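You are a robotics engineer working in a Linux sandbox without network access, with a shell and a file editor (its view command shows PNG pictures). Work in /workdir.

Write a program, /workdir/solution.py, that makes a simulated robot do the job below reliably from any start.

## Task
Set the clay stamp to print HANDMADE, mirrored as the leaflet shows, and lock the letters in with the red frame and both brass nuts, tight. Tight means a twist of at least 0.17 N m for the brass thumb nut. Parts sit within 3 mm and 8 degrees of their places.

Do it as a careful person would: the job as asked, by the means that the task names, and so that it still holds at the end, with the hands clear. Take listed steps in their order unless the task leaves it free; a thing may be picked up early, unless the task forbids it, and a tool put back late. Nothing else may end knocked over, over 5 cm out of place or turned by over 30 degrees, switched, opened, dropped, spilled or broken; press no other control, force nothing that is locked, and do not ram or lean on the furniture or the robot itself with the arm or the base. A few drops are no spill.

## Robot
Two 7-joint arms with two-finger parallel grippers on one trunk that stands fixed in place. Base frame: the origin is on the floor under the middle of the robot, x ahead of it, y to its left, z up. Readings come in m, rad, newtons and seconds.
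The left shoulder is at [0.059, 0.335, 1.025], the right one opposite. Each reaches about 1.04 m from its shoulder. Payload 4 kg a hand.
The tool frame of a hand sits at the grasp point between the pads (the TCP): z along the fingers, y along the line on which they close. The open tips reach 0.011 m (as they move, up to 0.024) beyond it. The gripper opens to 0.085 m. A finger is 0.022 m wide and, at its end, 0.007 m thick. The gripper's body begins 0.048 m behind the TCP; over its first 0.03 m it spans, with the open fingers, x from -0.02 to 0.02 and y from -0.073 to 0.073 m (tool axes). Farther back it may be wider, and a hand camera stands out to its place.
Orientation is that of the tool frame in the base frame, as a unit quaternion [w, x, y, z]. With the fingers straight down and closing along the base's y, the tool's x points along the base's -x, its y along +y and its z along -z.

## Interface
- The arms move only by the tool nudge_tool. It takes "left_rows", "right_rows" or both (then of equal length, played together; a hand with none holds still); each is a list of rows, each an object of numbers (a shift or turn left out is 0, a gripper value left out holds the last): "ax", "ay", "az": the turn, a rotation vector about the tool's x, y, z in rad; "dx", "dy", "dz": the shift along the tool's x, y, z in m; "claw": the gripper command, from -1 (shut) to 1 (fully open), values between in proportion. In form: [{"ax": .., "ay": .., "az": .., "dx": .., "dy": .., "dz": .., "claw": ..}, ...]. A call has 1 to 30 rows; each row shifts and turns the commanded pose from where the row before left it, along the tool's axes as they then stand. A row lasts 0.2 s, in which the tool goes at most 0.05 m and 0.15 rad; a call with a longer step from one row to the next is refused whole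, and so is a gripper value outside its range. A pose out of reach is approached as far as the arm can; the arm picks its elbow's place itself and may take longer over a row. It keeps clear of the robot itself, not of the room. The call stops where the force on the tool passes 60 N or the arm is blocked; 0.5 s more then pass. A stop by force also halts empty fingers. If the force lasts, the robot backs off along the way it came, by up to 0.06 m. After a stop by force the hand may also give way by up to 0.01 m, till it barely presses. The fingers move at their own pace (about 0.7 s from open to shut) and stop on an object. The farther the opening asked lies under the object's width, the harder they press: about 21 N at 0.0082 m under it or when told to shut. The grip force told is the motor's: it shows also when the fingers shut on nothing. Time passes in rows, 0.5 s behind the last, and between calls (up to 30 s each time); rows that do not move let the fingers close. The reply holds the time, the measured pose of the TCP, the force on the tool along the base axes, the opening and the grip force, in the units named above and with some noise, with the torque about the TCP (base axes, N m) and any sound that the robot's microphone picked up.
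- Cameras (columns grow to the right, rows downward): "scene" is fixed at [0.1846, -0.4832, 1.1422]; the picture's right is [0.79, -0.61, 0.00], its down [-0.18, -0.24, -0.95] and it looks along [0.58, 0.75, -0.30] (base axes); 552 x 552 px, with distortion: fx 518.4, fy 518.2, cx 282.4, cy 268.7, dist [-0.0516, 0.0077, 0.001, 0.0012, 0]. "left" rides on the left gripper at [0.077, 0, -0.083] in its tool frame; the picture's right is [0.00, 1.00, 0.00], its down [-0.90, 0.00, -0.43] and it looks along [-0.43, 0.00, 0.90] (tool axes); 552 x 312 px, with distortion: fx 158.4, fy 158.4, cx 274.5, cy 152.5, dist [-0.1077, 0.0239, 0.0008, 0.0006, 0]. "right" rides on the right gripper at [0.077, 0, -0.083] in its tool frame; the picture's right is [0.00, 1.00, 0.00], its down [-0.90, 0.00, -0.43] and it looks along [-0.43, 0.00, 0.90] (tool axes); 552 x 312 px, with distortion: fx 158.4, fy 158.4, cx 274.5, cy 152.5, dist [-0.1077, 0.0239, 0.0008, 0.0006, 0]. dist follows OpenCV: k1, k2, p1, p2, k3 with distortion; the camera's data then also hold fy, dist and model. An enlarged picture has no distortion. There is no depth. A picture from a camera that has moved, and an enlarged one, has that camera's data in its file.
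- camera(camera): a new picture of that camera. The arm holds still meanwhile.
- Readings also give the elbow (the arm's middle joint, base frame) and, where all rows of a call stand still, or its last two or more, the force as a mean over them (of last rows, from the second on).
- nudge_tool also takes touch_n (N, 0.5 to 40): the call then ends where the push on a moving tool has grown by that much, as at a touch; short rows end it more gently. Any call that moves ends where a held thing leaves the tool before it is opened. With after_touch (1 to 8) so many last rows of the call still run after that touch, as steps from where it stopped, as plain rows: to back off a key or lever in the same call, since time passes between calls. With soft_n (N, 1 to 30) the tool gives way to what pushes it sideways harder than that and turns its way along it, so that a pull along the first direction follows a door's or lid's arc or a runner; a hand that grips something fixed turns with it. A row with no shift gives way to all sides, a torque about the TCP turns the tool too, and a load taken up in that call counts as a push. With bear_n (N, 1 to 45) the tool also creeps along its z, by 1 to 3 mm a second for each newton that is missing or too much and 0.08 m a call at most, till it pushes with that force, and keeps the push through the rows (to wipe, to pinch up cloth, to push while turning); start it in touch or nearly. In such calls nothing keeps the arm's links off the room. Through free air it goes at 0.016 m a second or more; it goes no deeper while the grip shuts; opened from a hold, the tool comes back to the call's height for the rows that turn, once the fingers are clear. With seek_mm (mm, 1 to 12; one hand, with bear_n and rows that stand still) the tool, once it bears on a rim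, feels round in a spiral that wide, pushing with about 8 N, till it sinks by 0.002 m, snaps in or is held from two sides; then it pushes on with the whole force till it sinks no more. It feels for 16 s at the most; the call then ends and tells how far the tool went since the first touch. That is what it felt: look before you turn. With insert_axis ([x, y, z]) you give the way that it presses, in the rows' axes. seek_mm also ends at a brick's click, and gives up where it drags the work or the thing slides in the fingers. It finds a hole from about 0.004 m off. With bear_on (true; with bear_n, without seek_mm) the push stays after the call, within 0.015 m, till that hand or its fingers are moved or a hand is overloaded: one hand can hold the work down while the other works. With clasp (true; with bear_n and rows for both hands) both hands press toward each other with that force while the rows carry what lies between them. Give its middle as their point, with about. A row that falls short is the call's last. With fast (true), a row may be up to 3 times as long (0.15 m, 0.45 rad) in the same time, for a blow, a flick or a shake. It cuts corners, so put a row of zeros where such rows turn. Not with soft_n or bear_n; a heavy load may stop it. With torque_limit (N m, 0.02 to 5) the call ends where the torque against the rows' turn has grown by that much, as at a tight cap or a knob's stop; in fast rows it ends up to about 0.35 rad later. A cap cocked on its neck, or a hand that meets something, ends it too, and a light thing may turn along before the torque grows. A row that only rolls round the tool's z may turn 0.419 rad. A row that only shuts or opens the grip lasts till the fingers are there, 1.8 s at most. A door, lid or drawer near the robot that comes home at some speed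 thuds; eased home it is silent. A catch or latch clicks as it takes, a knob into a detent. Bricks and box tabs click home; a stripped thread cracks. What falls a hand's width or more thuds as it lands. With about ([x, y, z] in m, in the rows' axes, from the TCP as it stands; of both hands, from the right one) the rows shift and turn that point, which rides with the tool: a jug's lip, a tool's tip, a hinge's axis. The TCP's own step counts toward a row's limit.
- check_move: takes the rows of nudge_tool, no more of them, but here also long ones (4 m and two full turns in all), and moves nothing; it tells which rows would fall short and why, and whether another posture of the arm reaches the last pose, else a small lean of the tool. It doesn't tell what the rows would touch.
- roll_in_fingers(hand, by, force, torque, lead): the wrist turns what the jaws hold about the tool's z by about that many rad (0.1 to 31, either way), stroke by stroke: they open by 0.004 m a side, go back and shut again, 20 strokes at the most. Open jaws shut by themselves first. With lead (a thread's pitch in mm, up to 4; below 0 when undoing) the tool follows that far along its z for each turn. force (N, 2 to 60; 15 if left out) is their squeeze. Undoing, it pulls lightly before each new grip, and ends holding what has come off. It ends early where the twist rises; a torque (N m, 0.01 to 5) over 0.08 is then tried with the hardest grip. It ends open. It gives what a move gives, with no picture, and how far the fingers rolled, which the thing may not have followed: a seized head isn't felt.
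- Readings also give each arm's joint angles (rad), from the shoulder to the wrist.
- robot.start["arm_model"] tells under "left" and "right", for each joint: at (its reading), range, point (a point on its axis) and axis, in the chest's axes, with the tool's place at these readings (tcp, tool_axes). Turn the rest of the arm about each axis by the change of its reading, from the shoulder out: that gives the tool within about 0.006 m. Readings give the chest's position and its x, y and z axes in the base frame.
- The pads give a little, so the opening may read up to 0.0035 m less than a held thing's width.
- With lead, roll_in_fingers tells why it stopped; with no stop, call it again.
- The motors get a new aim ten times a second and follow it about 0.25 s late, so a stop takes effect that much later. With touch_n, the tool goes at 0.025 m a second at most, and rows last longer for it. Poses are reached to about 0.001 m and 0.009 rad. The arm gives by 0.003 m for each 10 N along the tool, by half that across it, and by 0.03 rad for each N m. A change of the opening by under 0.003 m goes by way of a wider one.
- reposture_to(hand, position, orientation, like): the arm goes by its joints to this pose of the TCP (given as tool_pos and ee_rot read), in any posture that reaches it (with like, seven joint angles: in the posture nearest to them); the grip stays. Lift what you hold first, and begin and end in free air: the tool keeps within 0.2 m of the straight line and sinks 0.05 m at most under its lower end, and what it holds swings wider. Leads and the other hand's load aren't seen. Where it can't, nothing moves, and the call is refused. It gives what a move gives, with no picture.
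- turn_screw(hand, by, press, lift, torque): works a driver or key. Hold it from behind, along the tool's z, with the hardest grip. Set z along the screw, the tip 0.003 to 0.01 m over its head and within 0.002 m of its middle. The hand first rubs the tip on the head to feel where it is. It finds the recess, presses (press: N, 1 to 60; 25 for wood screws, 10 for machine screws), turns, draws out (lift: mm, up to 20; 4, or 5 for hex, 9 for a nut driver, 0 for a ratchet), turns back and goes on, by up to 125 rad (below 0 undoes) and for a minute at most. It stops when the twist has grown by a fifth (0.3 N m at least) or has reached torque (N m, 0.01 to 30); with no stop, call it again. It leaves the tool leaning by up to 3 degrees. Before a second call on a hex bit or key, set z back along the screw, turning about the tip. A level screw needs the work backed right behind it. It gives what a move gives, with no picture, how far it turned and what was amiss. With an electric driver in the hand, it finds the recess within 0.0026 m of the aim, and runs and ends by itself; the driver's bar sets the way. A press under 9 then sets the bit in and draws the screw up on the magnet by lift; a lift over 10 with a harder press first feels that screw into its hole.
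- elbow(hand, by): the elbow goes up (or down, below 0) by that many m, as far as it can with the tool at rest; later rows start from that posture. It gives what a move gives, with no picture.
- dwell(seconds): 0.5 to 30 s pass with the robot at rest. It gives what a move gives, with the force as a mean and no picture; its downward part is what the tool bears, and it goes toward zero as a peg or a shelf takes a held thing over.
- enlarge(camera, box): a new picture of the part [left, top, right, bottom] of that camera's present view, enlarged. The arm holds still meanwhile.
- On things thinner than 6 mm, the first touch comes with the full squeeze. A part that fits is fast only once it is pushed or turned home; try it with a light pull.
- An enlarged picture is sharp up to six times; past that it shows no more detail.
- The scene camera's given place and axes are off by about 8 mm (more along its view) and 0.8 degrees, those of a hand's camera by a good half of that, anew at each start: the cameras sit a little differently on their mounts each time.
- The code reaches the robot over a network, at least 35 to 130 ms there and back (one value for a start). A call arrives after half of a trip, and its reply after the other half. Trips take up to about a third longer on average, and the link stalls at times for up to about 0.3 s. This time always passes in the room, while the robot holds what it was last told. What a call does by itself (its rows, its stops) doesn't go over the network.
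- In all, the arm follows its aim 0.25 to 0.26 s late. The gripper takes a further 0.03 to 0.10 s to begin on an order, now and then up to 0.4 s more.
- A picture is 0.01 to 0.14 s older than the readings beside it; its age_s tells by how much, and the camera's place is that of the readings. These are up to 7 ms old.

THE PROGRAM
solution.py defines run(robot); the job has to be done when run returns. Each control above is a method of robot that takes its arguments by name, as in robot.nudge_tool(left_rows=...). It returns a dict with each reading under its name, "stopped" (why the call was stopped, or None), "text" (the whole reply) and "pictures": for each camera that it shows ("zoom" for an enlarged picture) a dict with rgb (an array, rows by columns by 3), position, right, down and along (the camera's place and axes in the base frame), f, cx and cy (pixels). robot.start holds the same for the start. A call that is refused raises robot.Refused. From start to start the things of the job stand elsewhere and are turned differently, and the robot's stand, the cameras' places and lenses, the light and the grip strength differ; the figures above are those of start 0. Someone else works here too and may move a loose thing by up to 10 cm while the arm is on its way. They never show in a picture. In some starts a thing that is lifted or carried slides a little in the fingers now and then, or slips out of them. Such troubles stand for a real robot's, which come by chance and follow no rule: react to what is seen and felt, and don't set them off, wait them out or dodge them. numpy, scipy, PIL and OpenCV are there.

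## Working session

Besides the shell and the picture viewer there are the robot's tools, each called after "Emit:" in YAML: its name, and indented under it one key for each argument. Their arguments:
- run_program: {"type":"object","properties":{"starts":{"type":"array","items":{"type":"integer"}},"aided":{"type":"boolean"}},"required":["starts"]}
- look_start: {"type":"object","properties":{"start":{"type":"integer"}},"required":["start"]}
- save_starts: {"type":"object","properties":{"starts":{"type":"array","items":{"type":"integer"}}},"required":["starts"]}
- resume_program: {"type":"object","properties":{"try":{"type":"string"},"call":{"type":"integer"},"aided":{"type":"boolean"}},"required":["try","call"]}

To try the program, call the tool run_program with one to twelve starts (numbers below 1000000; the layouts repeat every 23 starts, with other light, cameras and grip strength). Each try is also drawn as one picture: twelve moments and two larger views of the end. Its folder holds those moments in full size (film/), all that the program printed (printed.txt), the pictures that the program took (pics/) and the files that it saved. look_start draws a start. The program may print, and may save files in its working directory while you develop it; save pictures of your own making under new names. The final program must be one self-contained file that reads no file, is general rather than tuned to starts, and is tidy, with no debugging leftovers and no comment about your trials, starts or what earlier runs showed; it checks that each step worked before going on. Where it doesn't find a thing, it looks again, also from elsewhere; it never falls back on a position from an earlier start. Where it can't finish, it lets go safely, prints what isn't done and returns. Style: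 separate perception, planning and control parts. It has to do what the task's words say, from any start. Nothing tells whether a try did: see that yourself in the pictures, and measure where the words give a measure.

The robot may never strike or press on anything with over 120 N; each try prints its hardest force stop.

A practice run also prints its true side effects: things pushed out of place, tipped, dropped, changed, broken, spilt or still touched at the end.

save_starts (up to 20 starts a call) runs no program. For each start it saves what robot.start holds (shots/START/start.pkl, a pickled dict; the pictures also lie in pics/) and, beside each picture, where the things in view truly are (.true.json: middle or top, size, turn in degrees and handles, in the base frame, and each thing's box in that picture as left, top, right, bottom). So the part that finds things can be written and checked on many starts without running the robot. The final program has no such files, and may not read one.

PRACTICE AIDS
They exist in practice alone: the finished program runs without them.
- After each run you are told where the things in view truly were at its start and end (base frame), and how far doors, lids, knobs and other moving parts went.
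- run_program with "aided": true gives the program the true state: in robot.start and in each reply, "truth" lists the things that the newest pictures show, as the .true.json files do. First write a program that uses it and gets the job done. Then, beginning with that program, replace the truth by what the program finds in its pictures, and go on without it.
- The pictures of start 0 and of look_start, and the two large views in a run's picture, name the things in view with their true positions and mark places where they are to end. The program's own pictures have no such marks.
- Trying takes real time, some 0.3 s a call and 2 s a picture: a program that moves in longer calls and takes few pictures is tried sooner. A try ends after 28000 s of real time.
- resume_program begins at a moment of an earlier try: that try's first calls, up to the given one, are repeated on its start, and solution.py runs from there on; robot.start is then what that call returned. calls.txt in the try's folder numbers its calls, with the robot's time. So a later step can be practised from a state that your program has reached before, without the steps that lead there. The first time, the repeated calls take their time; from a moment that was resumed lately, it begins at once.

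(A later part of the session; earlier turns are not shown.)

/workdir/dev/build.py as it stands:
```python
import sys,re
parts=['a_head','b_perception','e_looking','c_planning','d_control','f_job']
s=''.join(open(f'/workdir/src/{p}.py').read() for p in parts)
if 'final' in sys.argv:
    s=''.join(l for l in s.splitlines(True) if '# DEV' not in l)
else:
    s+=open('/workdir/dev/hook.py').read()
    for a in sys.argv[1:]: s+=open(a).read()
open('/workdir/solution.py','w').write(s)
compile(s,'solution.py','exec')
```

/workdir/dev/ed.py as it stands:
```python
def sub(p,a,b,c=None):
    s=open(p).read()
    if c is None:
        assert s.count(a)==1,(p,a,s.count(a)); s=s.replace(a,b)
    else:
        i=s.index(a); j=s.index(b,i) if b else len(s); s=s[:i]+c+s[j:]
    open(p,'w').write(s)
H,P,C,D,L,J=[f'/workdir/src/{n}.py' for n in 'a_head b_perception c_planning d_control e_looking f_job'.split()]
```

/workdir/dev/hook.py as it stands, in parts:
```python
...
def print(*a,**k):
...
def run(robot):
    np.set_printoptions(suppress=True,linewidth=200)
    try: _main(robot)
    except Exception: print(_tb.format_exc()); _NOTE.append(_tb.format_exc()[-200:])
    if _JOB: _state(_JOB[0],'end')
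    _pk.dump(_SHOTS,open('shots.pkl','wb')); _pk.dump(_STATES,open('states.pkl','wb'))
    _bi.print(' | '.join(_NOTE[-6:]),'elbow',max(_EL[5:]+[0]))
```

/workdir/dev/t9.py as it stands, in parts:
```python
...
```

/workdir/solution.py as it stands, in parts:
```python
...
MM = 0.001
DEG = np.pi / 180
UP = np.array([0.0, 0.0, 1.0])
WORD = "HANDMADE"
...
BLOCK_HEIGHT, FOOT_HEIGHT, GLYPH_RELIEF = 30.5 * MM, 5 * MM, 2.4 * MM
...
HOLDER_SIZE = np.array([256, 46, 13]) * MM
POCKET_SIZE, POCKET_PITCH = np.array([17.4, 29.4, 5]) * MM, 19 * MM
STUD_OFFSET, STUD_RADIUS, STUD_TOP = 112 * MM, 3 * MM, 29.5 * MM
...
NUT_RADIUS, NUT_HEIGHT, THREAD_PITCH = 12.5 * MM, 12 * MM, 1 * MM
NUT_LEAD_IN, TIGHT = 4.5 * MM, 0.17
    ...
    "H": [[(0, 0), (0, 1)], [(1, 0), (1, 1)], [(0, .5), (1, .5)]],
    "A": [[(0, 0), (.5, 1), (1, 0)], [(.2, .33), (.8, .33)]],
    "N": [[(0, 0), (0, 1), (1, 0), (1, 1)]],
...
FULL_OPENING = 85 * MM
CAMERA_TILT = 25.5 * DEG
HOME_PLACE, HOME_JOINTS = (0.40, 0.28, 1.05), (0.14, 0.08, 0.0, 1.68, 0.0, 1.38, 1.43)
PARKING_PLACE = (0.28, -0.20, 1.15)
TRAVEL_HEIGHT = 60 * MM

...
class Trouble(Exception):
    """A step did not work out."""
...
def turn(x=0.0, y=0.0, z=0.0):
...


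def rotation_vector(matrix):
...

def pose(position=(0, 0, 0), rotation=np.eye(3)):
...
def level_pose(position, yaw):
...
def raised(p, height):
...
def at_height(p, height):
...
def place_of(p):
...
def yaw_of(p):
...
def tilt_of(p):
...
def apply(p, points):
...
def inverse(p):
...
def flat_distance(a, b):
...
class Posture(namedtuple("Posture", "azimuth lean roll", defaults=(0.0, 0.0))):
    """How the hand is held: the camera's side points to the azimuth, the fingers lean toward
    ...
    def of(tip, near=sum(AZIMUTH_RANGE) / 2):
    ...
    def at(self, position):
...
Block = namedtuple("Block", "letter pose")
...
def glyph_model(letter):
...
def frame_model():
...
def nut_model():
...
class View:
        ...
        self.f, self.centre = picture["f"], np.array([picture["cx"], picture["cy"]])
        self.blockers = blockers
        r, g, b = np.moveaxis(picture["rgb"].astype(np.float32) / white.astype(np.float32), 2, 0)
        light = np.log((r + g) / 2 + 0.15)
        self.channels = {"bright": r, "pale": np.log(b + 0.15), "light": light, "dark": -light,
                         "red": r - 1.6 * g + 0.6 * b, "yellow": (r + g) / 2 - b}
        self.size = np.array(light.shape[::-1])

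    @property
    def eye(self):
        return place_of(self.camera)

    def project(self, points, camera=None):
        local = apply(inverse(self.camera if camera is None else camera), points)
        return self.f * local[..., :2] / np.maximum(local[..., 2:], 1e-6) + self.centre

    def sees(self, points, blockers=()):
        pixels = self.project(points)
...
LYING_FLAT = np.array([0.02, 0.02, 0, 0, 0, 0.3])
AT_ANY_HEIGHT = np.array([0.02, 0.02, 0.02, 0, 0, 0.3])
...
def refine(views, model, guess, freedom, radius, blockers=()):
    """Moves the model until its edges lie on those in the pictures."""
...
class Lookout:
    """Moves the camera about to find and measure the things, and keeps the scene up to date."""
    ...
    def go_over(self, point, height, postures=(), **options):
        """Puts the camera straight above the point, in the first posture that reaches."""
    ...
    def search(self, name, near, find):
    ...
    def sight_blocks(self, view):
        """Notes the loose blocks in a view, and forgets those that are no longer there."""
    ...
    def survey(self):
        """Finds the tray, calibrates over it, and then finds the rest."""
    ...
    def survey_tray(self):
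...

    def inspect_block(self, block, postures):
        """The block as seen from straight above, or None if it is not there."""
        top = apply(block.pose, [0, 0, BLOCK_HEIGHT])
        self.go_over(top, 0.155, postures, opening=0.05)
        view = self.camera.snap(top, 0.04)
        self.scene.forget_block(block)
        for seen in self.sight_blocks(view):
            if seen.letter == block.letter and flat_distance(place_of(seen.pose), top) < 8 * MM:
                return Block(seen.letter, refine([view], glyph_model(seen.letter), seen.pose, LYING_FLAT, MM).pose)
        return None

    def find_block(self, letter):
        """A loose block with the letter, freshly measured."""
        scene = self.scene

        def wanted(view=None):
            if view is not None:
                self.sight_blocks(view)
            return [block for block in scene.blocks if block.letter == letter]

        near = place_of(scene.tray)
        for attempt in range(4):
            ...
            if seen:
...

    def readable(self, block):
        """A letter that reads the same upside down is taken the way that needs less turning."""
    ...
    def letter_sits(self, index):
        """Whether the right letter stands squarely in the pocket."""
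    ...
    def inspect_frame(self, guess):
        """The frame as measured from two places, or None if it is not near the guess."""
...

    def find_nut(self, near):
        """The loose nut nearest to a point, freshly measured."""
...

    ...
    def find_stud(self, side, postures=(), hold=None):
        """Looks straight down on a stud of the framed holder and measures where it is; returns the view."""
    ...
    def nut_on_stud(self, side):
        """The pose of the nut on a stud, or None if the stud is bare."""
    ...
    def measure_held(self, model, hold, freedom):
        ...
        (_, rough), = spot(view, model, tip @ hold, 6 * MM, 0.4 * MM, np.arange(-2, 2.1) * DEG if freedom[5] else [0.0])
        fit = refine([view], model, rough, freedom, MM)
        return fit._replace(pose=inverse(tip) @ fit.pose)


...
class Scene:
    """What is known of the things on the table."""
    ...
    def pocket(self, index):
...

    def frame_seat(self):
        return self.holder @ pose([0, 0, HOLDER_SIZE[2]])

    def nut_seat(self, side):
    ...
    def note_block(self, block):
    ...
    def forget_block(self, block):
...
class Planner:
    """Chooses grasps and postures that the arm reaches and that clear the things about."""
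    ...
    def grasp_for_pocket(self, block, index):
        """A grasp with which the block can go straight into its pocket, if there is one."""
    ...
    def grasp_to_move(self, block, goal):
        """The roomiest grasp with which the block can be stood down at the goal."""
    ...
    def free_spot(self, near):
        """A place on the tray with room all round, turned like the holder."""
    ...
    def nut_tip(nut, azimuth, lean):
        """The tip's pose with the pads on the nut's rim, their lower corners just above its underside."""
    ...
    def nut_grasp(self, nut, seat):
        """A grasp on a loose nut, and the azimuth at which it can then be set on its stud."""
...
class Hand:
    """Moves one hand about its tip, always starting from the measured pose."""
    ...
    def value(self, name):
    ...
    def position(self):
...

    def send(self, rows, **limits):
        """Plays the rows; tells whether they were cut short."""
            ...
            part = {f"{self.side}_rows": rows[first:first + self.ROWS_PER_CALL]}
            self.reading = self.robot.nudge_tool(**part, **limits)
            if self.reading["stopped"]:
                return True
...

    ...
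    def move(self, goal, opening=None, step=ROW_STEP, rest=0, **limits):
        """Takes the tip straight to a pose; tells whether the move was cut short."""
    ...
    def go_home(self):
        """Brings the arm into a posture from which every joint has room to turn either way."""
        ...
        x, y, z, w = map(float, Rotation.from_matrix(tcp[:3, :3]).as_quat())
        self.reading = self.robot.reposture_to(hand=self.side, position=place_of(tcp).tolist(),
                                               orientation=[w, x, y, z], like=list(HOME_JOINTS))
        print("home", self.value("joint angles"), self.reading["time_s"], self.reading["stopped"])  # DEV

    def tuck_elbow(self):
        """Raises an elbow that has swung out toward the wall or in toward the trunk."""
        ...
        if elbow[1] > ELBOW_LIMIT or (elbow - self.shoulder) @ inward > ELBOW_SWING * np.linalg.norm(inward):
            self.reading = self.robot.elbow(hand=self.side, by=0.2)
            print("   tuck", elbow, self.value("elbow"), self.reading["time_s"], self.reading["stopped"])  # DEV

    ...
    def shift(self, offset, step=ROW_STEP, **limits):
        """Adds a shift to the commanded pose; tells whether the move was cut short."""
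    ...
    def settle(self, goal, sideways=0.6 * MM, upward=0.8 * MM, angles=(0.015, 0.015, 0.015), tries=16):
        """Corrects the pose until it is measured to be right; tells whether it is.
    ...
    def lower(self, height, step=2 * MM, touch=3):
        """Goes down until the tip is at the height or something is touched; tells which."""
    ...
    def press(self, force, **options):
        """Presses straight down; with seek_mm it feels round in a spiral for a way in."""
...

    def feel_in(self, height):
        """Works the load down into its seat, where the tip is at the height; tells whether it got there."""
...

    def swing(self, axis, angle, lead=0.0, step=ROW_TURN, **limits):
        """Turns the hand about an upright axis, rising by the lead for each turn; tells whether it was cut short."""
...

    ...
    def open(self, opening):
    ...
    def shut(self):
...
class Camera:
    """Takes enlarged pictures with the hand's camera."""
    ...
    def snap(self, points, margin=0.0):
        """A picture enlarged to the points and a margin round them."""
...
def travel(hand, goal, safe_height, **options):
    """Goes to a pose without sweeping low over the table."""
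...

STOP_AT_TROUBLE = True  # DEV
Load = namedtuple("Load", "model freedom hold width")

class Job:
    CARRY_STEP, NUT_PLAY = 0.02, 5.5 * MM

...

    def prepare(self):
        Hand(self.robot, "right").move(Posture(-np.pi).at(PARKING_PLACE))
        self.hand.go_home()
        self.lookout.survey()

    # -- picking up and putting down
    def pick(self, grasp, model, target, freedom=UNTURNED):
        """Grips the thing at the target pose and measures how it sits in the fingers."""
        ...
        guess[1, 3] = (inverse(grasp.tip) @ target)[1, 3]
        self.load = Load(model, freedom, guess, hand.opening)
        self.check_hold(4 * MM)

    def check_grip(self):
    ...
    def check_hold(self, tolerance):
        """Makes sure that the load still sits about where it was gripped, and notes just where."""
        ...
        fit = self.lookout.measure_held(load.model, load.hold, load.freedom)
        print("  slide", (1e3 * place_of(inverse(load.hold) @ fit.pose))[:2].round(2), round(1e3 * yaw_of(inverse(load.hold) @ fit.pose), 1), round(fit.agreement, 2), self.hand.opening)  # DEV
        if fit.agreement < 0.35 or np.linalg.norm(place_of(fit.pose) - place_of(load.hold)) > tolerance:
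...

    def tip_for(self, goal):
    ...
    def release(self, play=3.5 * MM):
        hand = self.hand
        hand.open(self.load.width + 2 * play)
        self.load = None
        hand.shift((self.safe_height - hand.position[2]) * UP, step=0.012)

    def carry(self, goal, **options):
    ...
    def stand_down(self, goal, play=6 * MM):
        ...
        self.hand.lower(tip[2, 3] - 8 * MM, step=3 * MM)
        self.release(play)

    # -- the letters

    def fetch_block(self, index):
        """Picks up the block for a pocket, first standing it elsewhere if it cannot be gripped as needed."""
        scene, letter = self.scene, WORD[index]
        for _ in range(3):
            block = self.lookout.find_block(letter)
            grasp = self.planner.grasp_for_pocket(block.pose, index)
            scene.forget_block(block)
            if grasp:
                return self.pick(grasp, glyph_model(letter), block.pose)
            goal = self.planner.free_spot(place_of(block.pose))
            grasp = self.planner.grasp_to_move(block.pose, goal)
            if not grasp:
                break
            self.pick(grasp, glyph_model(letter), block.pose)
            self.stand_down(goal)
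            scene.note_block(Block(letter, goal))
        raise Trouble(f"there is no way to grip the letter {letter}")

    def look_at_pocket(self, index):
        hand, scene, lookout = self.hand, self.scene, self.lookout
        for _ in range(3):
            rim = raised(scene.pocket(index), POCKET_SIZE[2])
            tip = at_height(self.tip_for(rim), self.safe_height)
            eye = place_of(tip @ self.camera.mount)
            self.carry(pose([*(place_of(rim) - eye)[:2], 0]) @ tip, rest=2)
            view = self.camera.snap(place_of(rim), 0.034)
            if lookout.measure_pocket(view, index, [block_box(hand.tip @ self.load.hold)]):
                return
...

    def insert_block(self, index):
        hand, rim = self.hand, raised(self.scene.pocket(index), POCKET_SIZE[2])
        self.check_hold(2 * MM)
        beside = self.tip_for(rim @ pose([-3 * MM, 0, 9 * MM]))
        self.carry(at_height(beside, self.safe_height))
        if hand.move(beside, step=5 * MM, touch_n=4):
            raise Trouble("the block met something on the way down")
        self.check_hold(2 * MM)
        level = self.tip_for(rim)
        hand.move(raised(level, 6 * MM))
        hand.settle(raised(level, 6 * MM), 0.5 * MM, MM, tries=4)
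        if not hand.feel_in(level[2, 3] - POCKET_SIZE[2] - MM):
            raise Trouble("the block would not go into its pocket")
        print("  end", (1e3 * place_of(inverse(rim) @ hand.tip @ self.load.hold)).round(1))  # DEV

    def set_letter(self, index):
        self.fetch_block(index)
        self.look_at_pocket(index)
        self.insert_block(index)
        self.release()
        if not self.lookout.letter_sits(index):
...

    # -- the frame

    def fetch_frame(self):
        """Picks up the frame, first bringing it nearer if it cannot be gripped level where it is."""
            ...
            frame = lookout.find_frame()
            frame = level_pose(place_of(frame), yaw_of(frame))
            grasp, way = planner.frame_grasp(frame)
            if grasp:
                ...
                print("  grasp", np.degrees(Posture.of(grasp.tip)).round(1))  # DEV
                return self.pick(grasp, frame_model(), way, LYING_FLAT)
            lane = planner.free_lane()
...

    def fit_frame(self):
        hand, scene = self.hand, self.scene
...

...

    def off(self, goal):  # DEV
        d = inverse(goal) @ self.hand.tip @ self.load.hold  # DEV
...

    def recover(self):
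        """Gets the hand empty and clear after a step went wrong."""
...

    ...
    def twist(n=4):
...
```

```bash
cd /workdir && cp -r src src_ctx4a && cat > /tmp/e.py <<'EOF'
import sys; sys.path.insert(0,'dev')
from ed import *
sub(H,'[(.2, .33), (.8, .33)]','[(.16, .3), (.84, .3)]')
sub(H,'TRAVEL_HEIGHT = 60 * MM','TRAVEL_HEIGHT = 66 * MM')
# ---- control
sub(D,'''            self.reading = self.robot.nudge_tool(**part, **limits)
''','''            self.call(self.robot.nudge_tool, **part, **limits)
''')
sub(D,'''    def send(self, rows''','''    def twist(self, axis):
        """The torque on the hand about an upright axis."""
        return (self.value("wrist_torque") + np.cross(self.value("tool_pos") - axis, self.value("ft_force")))[2]

    def call(self, control, **arguments):
        try:
            self.reading = control(**arguments)
        except self.robot.Refused as refusal:
            raise Trouble(f"the robot refused a move ({refusal})")

    def send(self, rows''')
sub(D,'''        self.reading = self.robot.reposture_to(hand=self.side, position=place_of(tcp).tolist(),
                                               orientation=[w, x, y, z], like=list(HOME_JOINTS))
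''','''        self.call(self.robot.reposture_to, hand=self.side, position=place_of(tcp).tolist(),
                  orientation=[w, x, y, z], like=list(HOME_JOINTS))
''')
sub(D,'self.reading = self.robot.elbow(hand=self.side, by=0.2)','self.call(self.robot.elbow, hand=self.side, by=0.2)')
sub(D,'    def feel_in(self','    def swing(self',c='''    def feel_in(self, height, slack):
        """Works the load down into its seat, where the tip is at the height; tells whether it got there."""
        self.lower(height - 4 * MM)
        for options in ({}, {"seek_mm": 1.5}, {"seek_mm": 3}):
            if self.position[2] > height + slack:
                self.press(5, **options)
        print("  felt", round(1e3 * (self.position[2] - height), 1))  # DEV
        return height - 3.3 * MM < self.position[2] < height + slack

    def rise_to(self, height):
        if self.position[2] < height:
            self.shift((height - self.position[2]) * UP, step=0.012)

''')
# ---- job
sub(J,'Load = namedtuple(','    @property\n    def safe_height',c='''Load = namedtuple("Load", "model freedom hold width origin")


class Job:
    CARRY_STEP, NUT_PLAY = 0.02, 5.5 * MM

    def __init__(self, robot):
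        self.robot = robot
        self.hand = Hand(robot, "left")
        self.camera = Camera(robot, self.hand)
        self.scene = Scene()
        self.planner = Planner(self.scene, self.hand.shoulder)
        self.lookout = Lookout(self.hand, self.camera, self.scene, self.planner)
        self.load = None

''')
sub(J,'Load(model, freedom, guess, hand.opening)','Load(model, freedom, guess, hand.opening, target)')
sub(J,'''        hand.open(self.load.width + 2 * play)
        self.load = None
        hand.shift((self.safe_height - hand.position[2]) * UP, step=0.012)
''','''        hand.open(self.load.width + 2 * play)
        self.load = None
        hand.rise_to(self.safe_height)
''')
sub(J,'''        self.release(play)

    # -- the letters''','''        self.release(play)

    def touch_down(self, rest):
        """Rests the load for a moment at a pose, to feel how far it has slid down in the fingers."""
        hand, tip = self.hand, self.tip_for(rest)
        self.carry(at_height(tip, self.safe_height))
        if hand.move(raised(tip, 10 * MM), step=5 * MM, touch_n=4):
            raise Trouble("the part met something on the way down")
        touched = hand.lower(tip[2, 3] - 5 * MM, step=1.5 * MM)
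        self.check_grip()
        if not touched:
            return False
        print("  touch", round(1e3 * (hand.position[2] - tip[2, 3]), 1))  # DEV
        self.load = self.load._replace(hold=inverse(hand.tip) @ at_height(hand.tip @ self.load.hold, rest[2, 3]))
        return True

    def insert(self, mouth, depth, beside):
        """Sinks the load from the mouth of its seat by the depth; tells whether it went in."""
        hand = self.hand
        if not self.touch_down(mouth @ pose(beside)):
            return False
        hand.shift(6 * MM * UP, step=3 * MM)
        self.check_hold(3 * MM)
        level = self.tip_for(mouth)
        hand.move(raised(level, 6 * MM), step=5 * MM)
        hand.settle(raised(level, 6 * MM), 0.45 * MM, MM, tries=5)
        seated = hand.feel_in(level[2, 3] - depth, 2 * MM)
        self.check_grip()
        return seated

    # -- the letters''')
sub(J,'    def insert_block(self','    # -- the frame',c='''    def insert_block(self, index):
        for _ in range(3):
            self.look_at_pocket(index)
            if self.insert(raised(self.scene.pocket(index), POCKET_SIZE[2]), POCKET_SIZE[2], [-POCKET_PITCH / 2, 0, 0]):
                return self.release()
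        raise Trouble("the block would not go into its pocket")

    def set_letter(self, index, again):
        if again:
            self.lookout.survey_blocks()
        if not (again and self.lookout.letter_sits(index)):
            self.clear_holder()
            self.fetch_block(index)
            self.insert_block(index)
            if not self.lookout.letter_sits(index):
                raise Trouble("the block does not sit in its pocket")
        self.scene.forget_block(Block(WORD[index], self.scene.pocket(index)))
        self.scene.filled = index + 1

''')
sub(J,'    def fetch_block(self','    def look_at_pocket',c='''    def set_aside(self, block):
        """Stands a block on a free spot of the tray, turned as it will be needed."""
        goal = self.planner.free_spot(place_of(block.pose))
        grasp = self.planner.grasp_to_move(block.pose, goal)
        if not grasp:
            raise Trouble(f"there is no way to grip the letter {block.letter}")
        self.pick(grasp, glyph_model(block.letter), block.pose)
        self.scene.forget_block(block)
        self.stand_down(goal)
        self.scene.note_block(Block(block.letter, goal))

    def clear_holder(self):
        """Takes stray blocks off the holder."""
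        for block in self.scene.strays():
            if seen := self.lookout.inspect_block(block):
                self.set_aside(self.lookout.readable(seen))

    def fetch_block(self, index):
        """Picks up the block for a pocket, first standing it elsewhere if it cannot be gripped as needed."""
        letter = WORD[index]
        for _ in range(3):
            block = self.lookout.find_block(letter)
            if grasp := self.planner.grasp_for_pocket(block.pose, index):
                self.pick(grasp, glyph_model(letter), block.pose)
                return self.scene.forget_block(block)
            self.set_aside(block)
        raise Trouble(f"there is no way to grip the letter {letter}")

''')
sub(J,'''            frame = level_pose(place_of(frame), yaw_of(frame))
''','''            if tilt_of(frame) < 1.5 * DEG:
                frame = level_pose(place_of(frame), yaw_of(frame))
''')
sub(J,'''                return self.pick(grasp, frame_model(), way, LYING_FLAT)''','''                return self.pick(grasp, frame_model(), way, AT_ANY_HEIGHT)''')
sub(J,'''            self.pick(grasp, frame_model(), way, LYING_FLAT)''','''            self.pick(grasp, frame_model(), way, AT_ANY_HEIGHT)''')
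sub(J,'    def fit_frame(self','    def off(self',c='''    def lay_frame(self):
        hand, seat = self.hand, self.scene.frame_seat()
        letters_top = BLOCK_HEIGHT - POCKET_SIZE[2]
        self.carry(at_height(self.tip_for(seat), self.safe_height))
        if hand.move(raised(self.tip_for(seat), letters_top + 7 * MM), step=4 * MM, touch_n=3, rest=2):
            raise Trouble("the frame met something on the way down")
        self.check_hold(6 * MM)
        seated = self.tip_for(seat)
        hand.move(raised(seated, letters_top + MM), step=4 * MM)
        ok = hand.settle(raised(seated, letters_top + MM), 0.3 * MM, MM, (0.01, 0.01, 0.002))
        print("  hover", ok, self.off(seat))  # DEV
        if not hand.feel_in(seated[2, 3], 7 * MM):
            raise Trouble("the frame would not go over the letters")
        self.release(5 * MM)

    def fit_frame(self, again):
        if not (again and self.lookout.frame_sits()):
            self.fetch_frame()
            self.lay_frame()
            if not self.lookout.frame_sits():
                raise Trouble("the frame does not lie on the holder")
        self.scene.frame_on = True

    # -- the nuts

    def start_nut(self, side):
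        """Sets a loose nut on a stud and gives it a first turn."""
        hand, scene = self.hand, self.scene
        nut = self.lookout.find_nut(place_of(scene.nut_seat(side)))
        grasp, azimuth = self.planner.nut_grasp(nut, scene.nut_seat(side))
        self.pick(grasp, nut_model(), level_pose(place_of(nut), Posture.of(grasp.tip).azimuth))
        for _ in range(3):
            self.lookout.find_stud(side, [Posture.of(grasp.tip)._replace(azimuth=azimuth)], self.load.hold)
            top = level_pose([*scene.nut_seat(side)[:2, 3], scene.table + STUD_TOP], azimuth)
            if self.insert(top, NUT_LEAD_IN, [0, 7.5 * MM, 0]):
                hand.swing(place_of(hand.tip @ self.load.hold), -30 * DEG, THREAD_PITCH)
                return self.release(self.NUT_PLAY)
        raise Trouble("the nut would not go onto its stud")

    def grip_nut(self, nut, strokes):
        """Takes a new grip on a nut, at the start of a stroke."""
        hand = self.hand
        hand.open(2 * (NUT_RADIUS + self.NUT_PLAY))
        hand.tuck_elbow()
        if hand.move(self.planner.nut_tip(nut, strokes.start, strokes.lean)) or abs(hand.shut() - 2 * NUT_RADIUS) > 3 * MM:
            raise Trouble("the fingers missed the nut")

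    def tighten(self, axis, sweep):
        """Turns a snug nut in small steps, reading the twist after each; tells whether it is tight.

        A weak grip slips before the twist is ample; then the nut is turned on for a good while."""
        twists, step = [], 3 * DEG
        while len(twists) * step < min(sweep, 120 * DEG):
            self.hand.swing(axis, -step, THREAD_PITCH, step / 2)
            twists.append(self.hand.twist(axis))
            firm = [i for i, twist in enumerate(twists) if twist > TIGHT + 0.01]
            if len(firm) >= 3 and (twists[-1] > 1.6 * TIGHT or (len(twists) - firm[0]) * step > 45 * DEG):
                print("  twists", np.round(twists, 2), self.hand.value("grip_force"))  # DEV
                return True
            if len(twists) * step > 35 * DEG and max(twists) < TIGHT / 2:
                break
        print("  twists NOT", np.round(twists, 2), self.hand.value("grip_force"))  # DEV
        return False

    def screw_down(self, nut, seat):
        """Turns a nut stroke by stroke until it is tight."""
        hand, strokes = self.hand, self.planner.strokes(seat)
        print("  strokes", np.degrees(strokes).round())  # DEV
        tip = self.planner.nut_tip(nut, strokes.start, strokes.lean)
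        travel(hand, at_height(tip, self.safe_height), self.safe_height, opening=2 * (NUT_RADIUS + self.NUT_PLAY))
        if hand.move(tip, step=5 * MM, touch_n=4):
            raise Trouble("the fingers met something on the way down")
        sweep, snug = strokes.start - strokes.end, 0
        for _ in range(int(8 * 2 * np.pi / sweep) + 3):
            self.grip_nut(nut, strokes)
            resisted = hand.swing(place_of(nut), -sweep, THREAD_PITCH, torque_limit=0.1)
            turned = strokes.start - Posture.of(hand.tip).azimuth
            nut = at_height(nut, max(nut[2, 3] - turned / (2 * np.pi) * THREAD_PITCH, seat[2, 3]))
            if resisted:
                print("  resisted", _, round(turned / DEG), round(1e3 * (nut[2, 3] - seat[2, 3]), 1))  # DEV
                self.grip_nut(nut, strokes)
                if self.tighten(place_of(nut), sweep):
                    hand.open(2 * (NUT_RADIUS + self.NUT_PLAY))
                    return hand.rise_to(self.safe_height)
                snug += 1
                if snug == 4:
                    break
        raise Trouble("the nut does not get tight")

    def fit_nut(self, side, again):
        scene, lookout = self.scene, self.lookout
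        nut = lookout.nut_on_stud(side) if again else None
        if nut is None:
            self.start_nut(side)
            nut = lookout.nut_on_stud(side)
        if nut is None:
            raise Trouble("the nut is not on its stud")
        scene.nuts_on.add(side)
        self.screw_down(nut, scene.nut_seat(side))
        nut = lookout.nut_on_stud(side)
        if nut is None or nut[2, 3] - scene.nut_seat(side)[2, 3] > 1.5 * MM:
            raise Trouble("the nut is not down on the frame")

''')
sub(J,'    def recover(self',None,c='''    # -- the whole job

    def let_go(self):
        """Gets the hand empty and clear, putting what it still holds back where it came from."""
        hand, load = self.hand, self.load
        if load and abs(hand.opening - load.width) < 3 * MM:
            hand.rise_to(self.safe_height)
            self.stand_down(load.origin, 3.5 * MM)
        self.load = None
        hand.open(hand.opening + 7 * MM)
        hand.rise_to(self.safe_height)

    def attempt(self, name, step, *arguments):
        for earlier in range(self.ATTEMPTS):
            try:
                if earlier:
                    self.let_go()
                    self.hand.go_home()
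                step(*arguments, again=earlier > 0)
                print(f"{name}: done at {self.hand.reading['time_s']:.0f} s")
                return True
            except Trouble as trouble:
                print(f"{name}: {trouble}")
                if STOP_AT_TROUBLE: raise  # DEV
        return False

    def steps(self):
        letters = [(f"letter {index + 1} ({letter})", self.set_letter, index) for index, letter in enumerate(WORD)]
        nuts = [("left nut", self.fit_nut, -1), ("right nut", self.fit_nut, 1)]
        return [("survey", self.prepare), *letters, ("frame", self.fit_frame), *nuts]

    def withdraw(self):
        try:
            self.let_go()
            self.hand.rise_to(self.safe_height + 0.12)
        except Trouble as trouble:
            print(f"withdrawing: {trouble}")


def run(robot):
    job = Job(robot)
    steps = job.steps()
    while steps and job.attempt(*steps[0]):
        steps.pop(0)
    job.withdraw()
    print("Not done: " + ", ".join(step[0] for step in steps) if steps else "The stamp is set and locked.")
''')
sub(J,'CARRY_STEP, NUT_PLAY = 0.02, 5.5 * MM','ATTEMPTS, CARRY_STEP, NUT_PLAY = 5, 0.02, 5.5 * MM')
sub(J,'''    def prepare(self):
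        Hand(self.robot, "right").move(Posture(-np.pi).at(PARKING_PLACE))
        self.hand.go_home()
        self.lookout.survey()
''','''    def prepare(self, again):
        if not again:
            Hand(self.robot, "right").move(Posture(-np.pi).at(PARKING_PLACE))
            self.hand.go_home()
        self.lookout.survey()
        print("mount", (1e3 * np.r_[place_of(self.camera.mount_error), rotation_vector(self.camera.mount_error[:3, :3])]).round(1), "table", round(self.scene.table, 4), "".join(b.letter for b in self.scene.blocks))  # DEV
''')
sub(J,'STOP_AT_TROUBLE = True','STOP_AT_TROUBLE = False')
sub(J,'''(1e3 * place_of(inverse(load.hold) @ fit.pose))[:2].round(2)''','''(1e3 * place_of(inverse(load.hold) @ fit.pose)).round(2)''')
# ---- looking
sub(L,'    def inspect_block(self','    def find_block(self',c='''    def survey_blocks(self):
        """Looks over the holder, the tray and the table between them for loose blocks."""
        scene = self.scene
        scene.holder, = self.search("holder", place_of(scene.holder), self.sight_holder)
        self.go_over(place_of(scene.holder), 0.26, [Posture(0, CAMERA_TILT)], opening=FULL_OPENING)
        for side in (-1, 1):
            self.sight_blocks(self.camera.snap(apply(scene.holder, [side * 0.055, 0, BLOCK_HEIGHT]), 0.065))
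        self.survey_tray()

    def inspect_block(self, block, postures=()):
        """The block as seen from straight above, or None if it is not there."""
        top = apply(block.pose, [0, 0, BLOCK_HEIGHT])
        self.go_over(top, 0.155, postures, opening=0.05)
        view = self.camera.snap(top, 0.04)
        self.scene.forget_block(block)
        for seen in self.sight_blocks(view):
            if seen.letter == block.letter and flat_distance(place_of(seen.pose), top) < 8 * MM:
                return Block(seen.letter, refine([view], glyph_model(seen.letter), seen.pose, LYING_FLAT, MM).pose)
        return None

''')
sub(L,'    def find_nut(self','    def find_nut(self',c='''    def frame_sits(self):
        """Whether the frame lies flat on the holder, round the letters."""
        scene, seat = self.scene, self.scene.frame_seat()
        scene.frame = self.inspect_frame(seat)
        if scene.frame is None or abs(scene.frame[2, 3] - seat[2, 3]) > 2 * MM or tilt_of(scene.frame) > DEG:
            return False
        scene.frame = level_pose([*scene.frame[:2, 3], seat[2, 3]], yaw_of(scene.frame))
        return True

''')
sub(L,'''        fit = refine([view], model, rough, freedom, MM)
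        return fit._replace''','''        if freedom[2]:
            rough = refine([view], model, rough, freedom, 3 * MM).pose
        fit = refine([view], model, rough, freedom, MM)
        return fit._replace''')
sub(C,'    def frame_seat(self','    def frame_seat(self',c='''    def strays(self):
        """The loose blocks on the holder or close beside it."""
        near = HOLDER_SIZE[:2] / 2 + 0.02
        return [b for b in self.blocks if (np.abs(place_of(inverse(self.holder) @ b.pose)[:2]) < near).all()]

''')
EOF
python3 /tmp/e.py && python3 - <<'EOF'
import re
p='/workdir/dev/hook.py'; s=open(p).read()
s=s.replace("    _bi.print(' | '.join(_NOTE[-6:]),'elbow',max(_EL[5:]+[0]))","    _bi.print(' | '.join(_NOTE[-8:]),'elbow',max(_EL[5:]+[0]))")
open(p,'w').write(s)
EOF
python3 dev/build.py && python3 -m pyflakes solution.py | head; python3 dev/t9.py 2>&1 | tail -5
```

```text
runs/019_start16 {'survey_tray': 15, 'calibrate': 57, 'wide_view': 170} HANDMADDDDDDDDDDDDDDDD ['AADDEHKMNT', 'AADDEHKMNT', 'N', 'AADDEHKMNT']
runs/019_start20 {'survey_tray': 14, 'calibrate': 58, 'wide_view': 20} HANDMADE ['AADDEHKMNT', 'AADDEHKMNT', '']
runs/019_start5 {'survey_tray': 15, 'calibrate': 58, 'wide_view': 155} HANDMADDDDDDDDDDDDDDDD ['AADDEHKMNT', 'AADDEHKMNT', '', 'AADDEHKMNT']
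runs/019_start8 {'survey_tray': 16, 'calibrate': 56, 'wide_view': 72} HANDMADDDDDDDE ['AADDEHKMNT', 'AADDEHKMNT', '', 'ADEKMNT']
runs/019_start9 {'survey_tray': 16, 'calibrate': 51, 'wide_view': 20} HANDMADE ['AADDEHKMNT', 'AADDEHKMNT', '']
python3.13: No module named pyflakes
```

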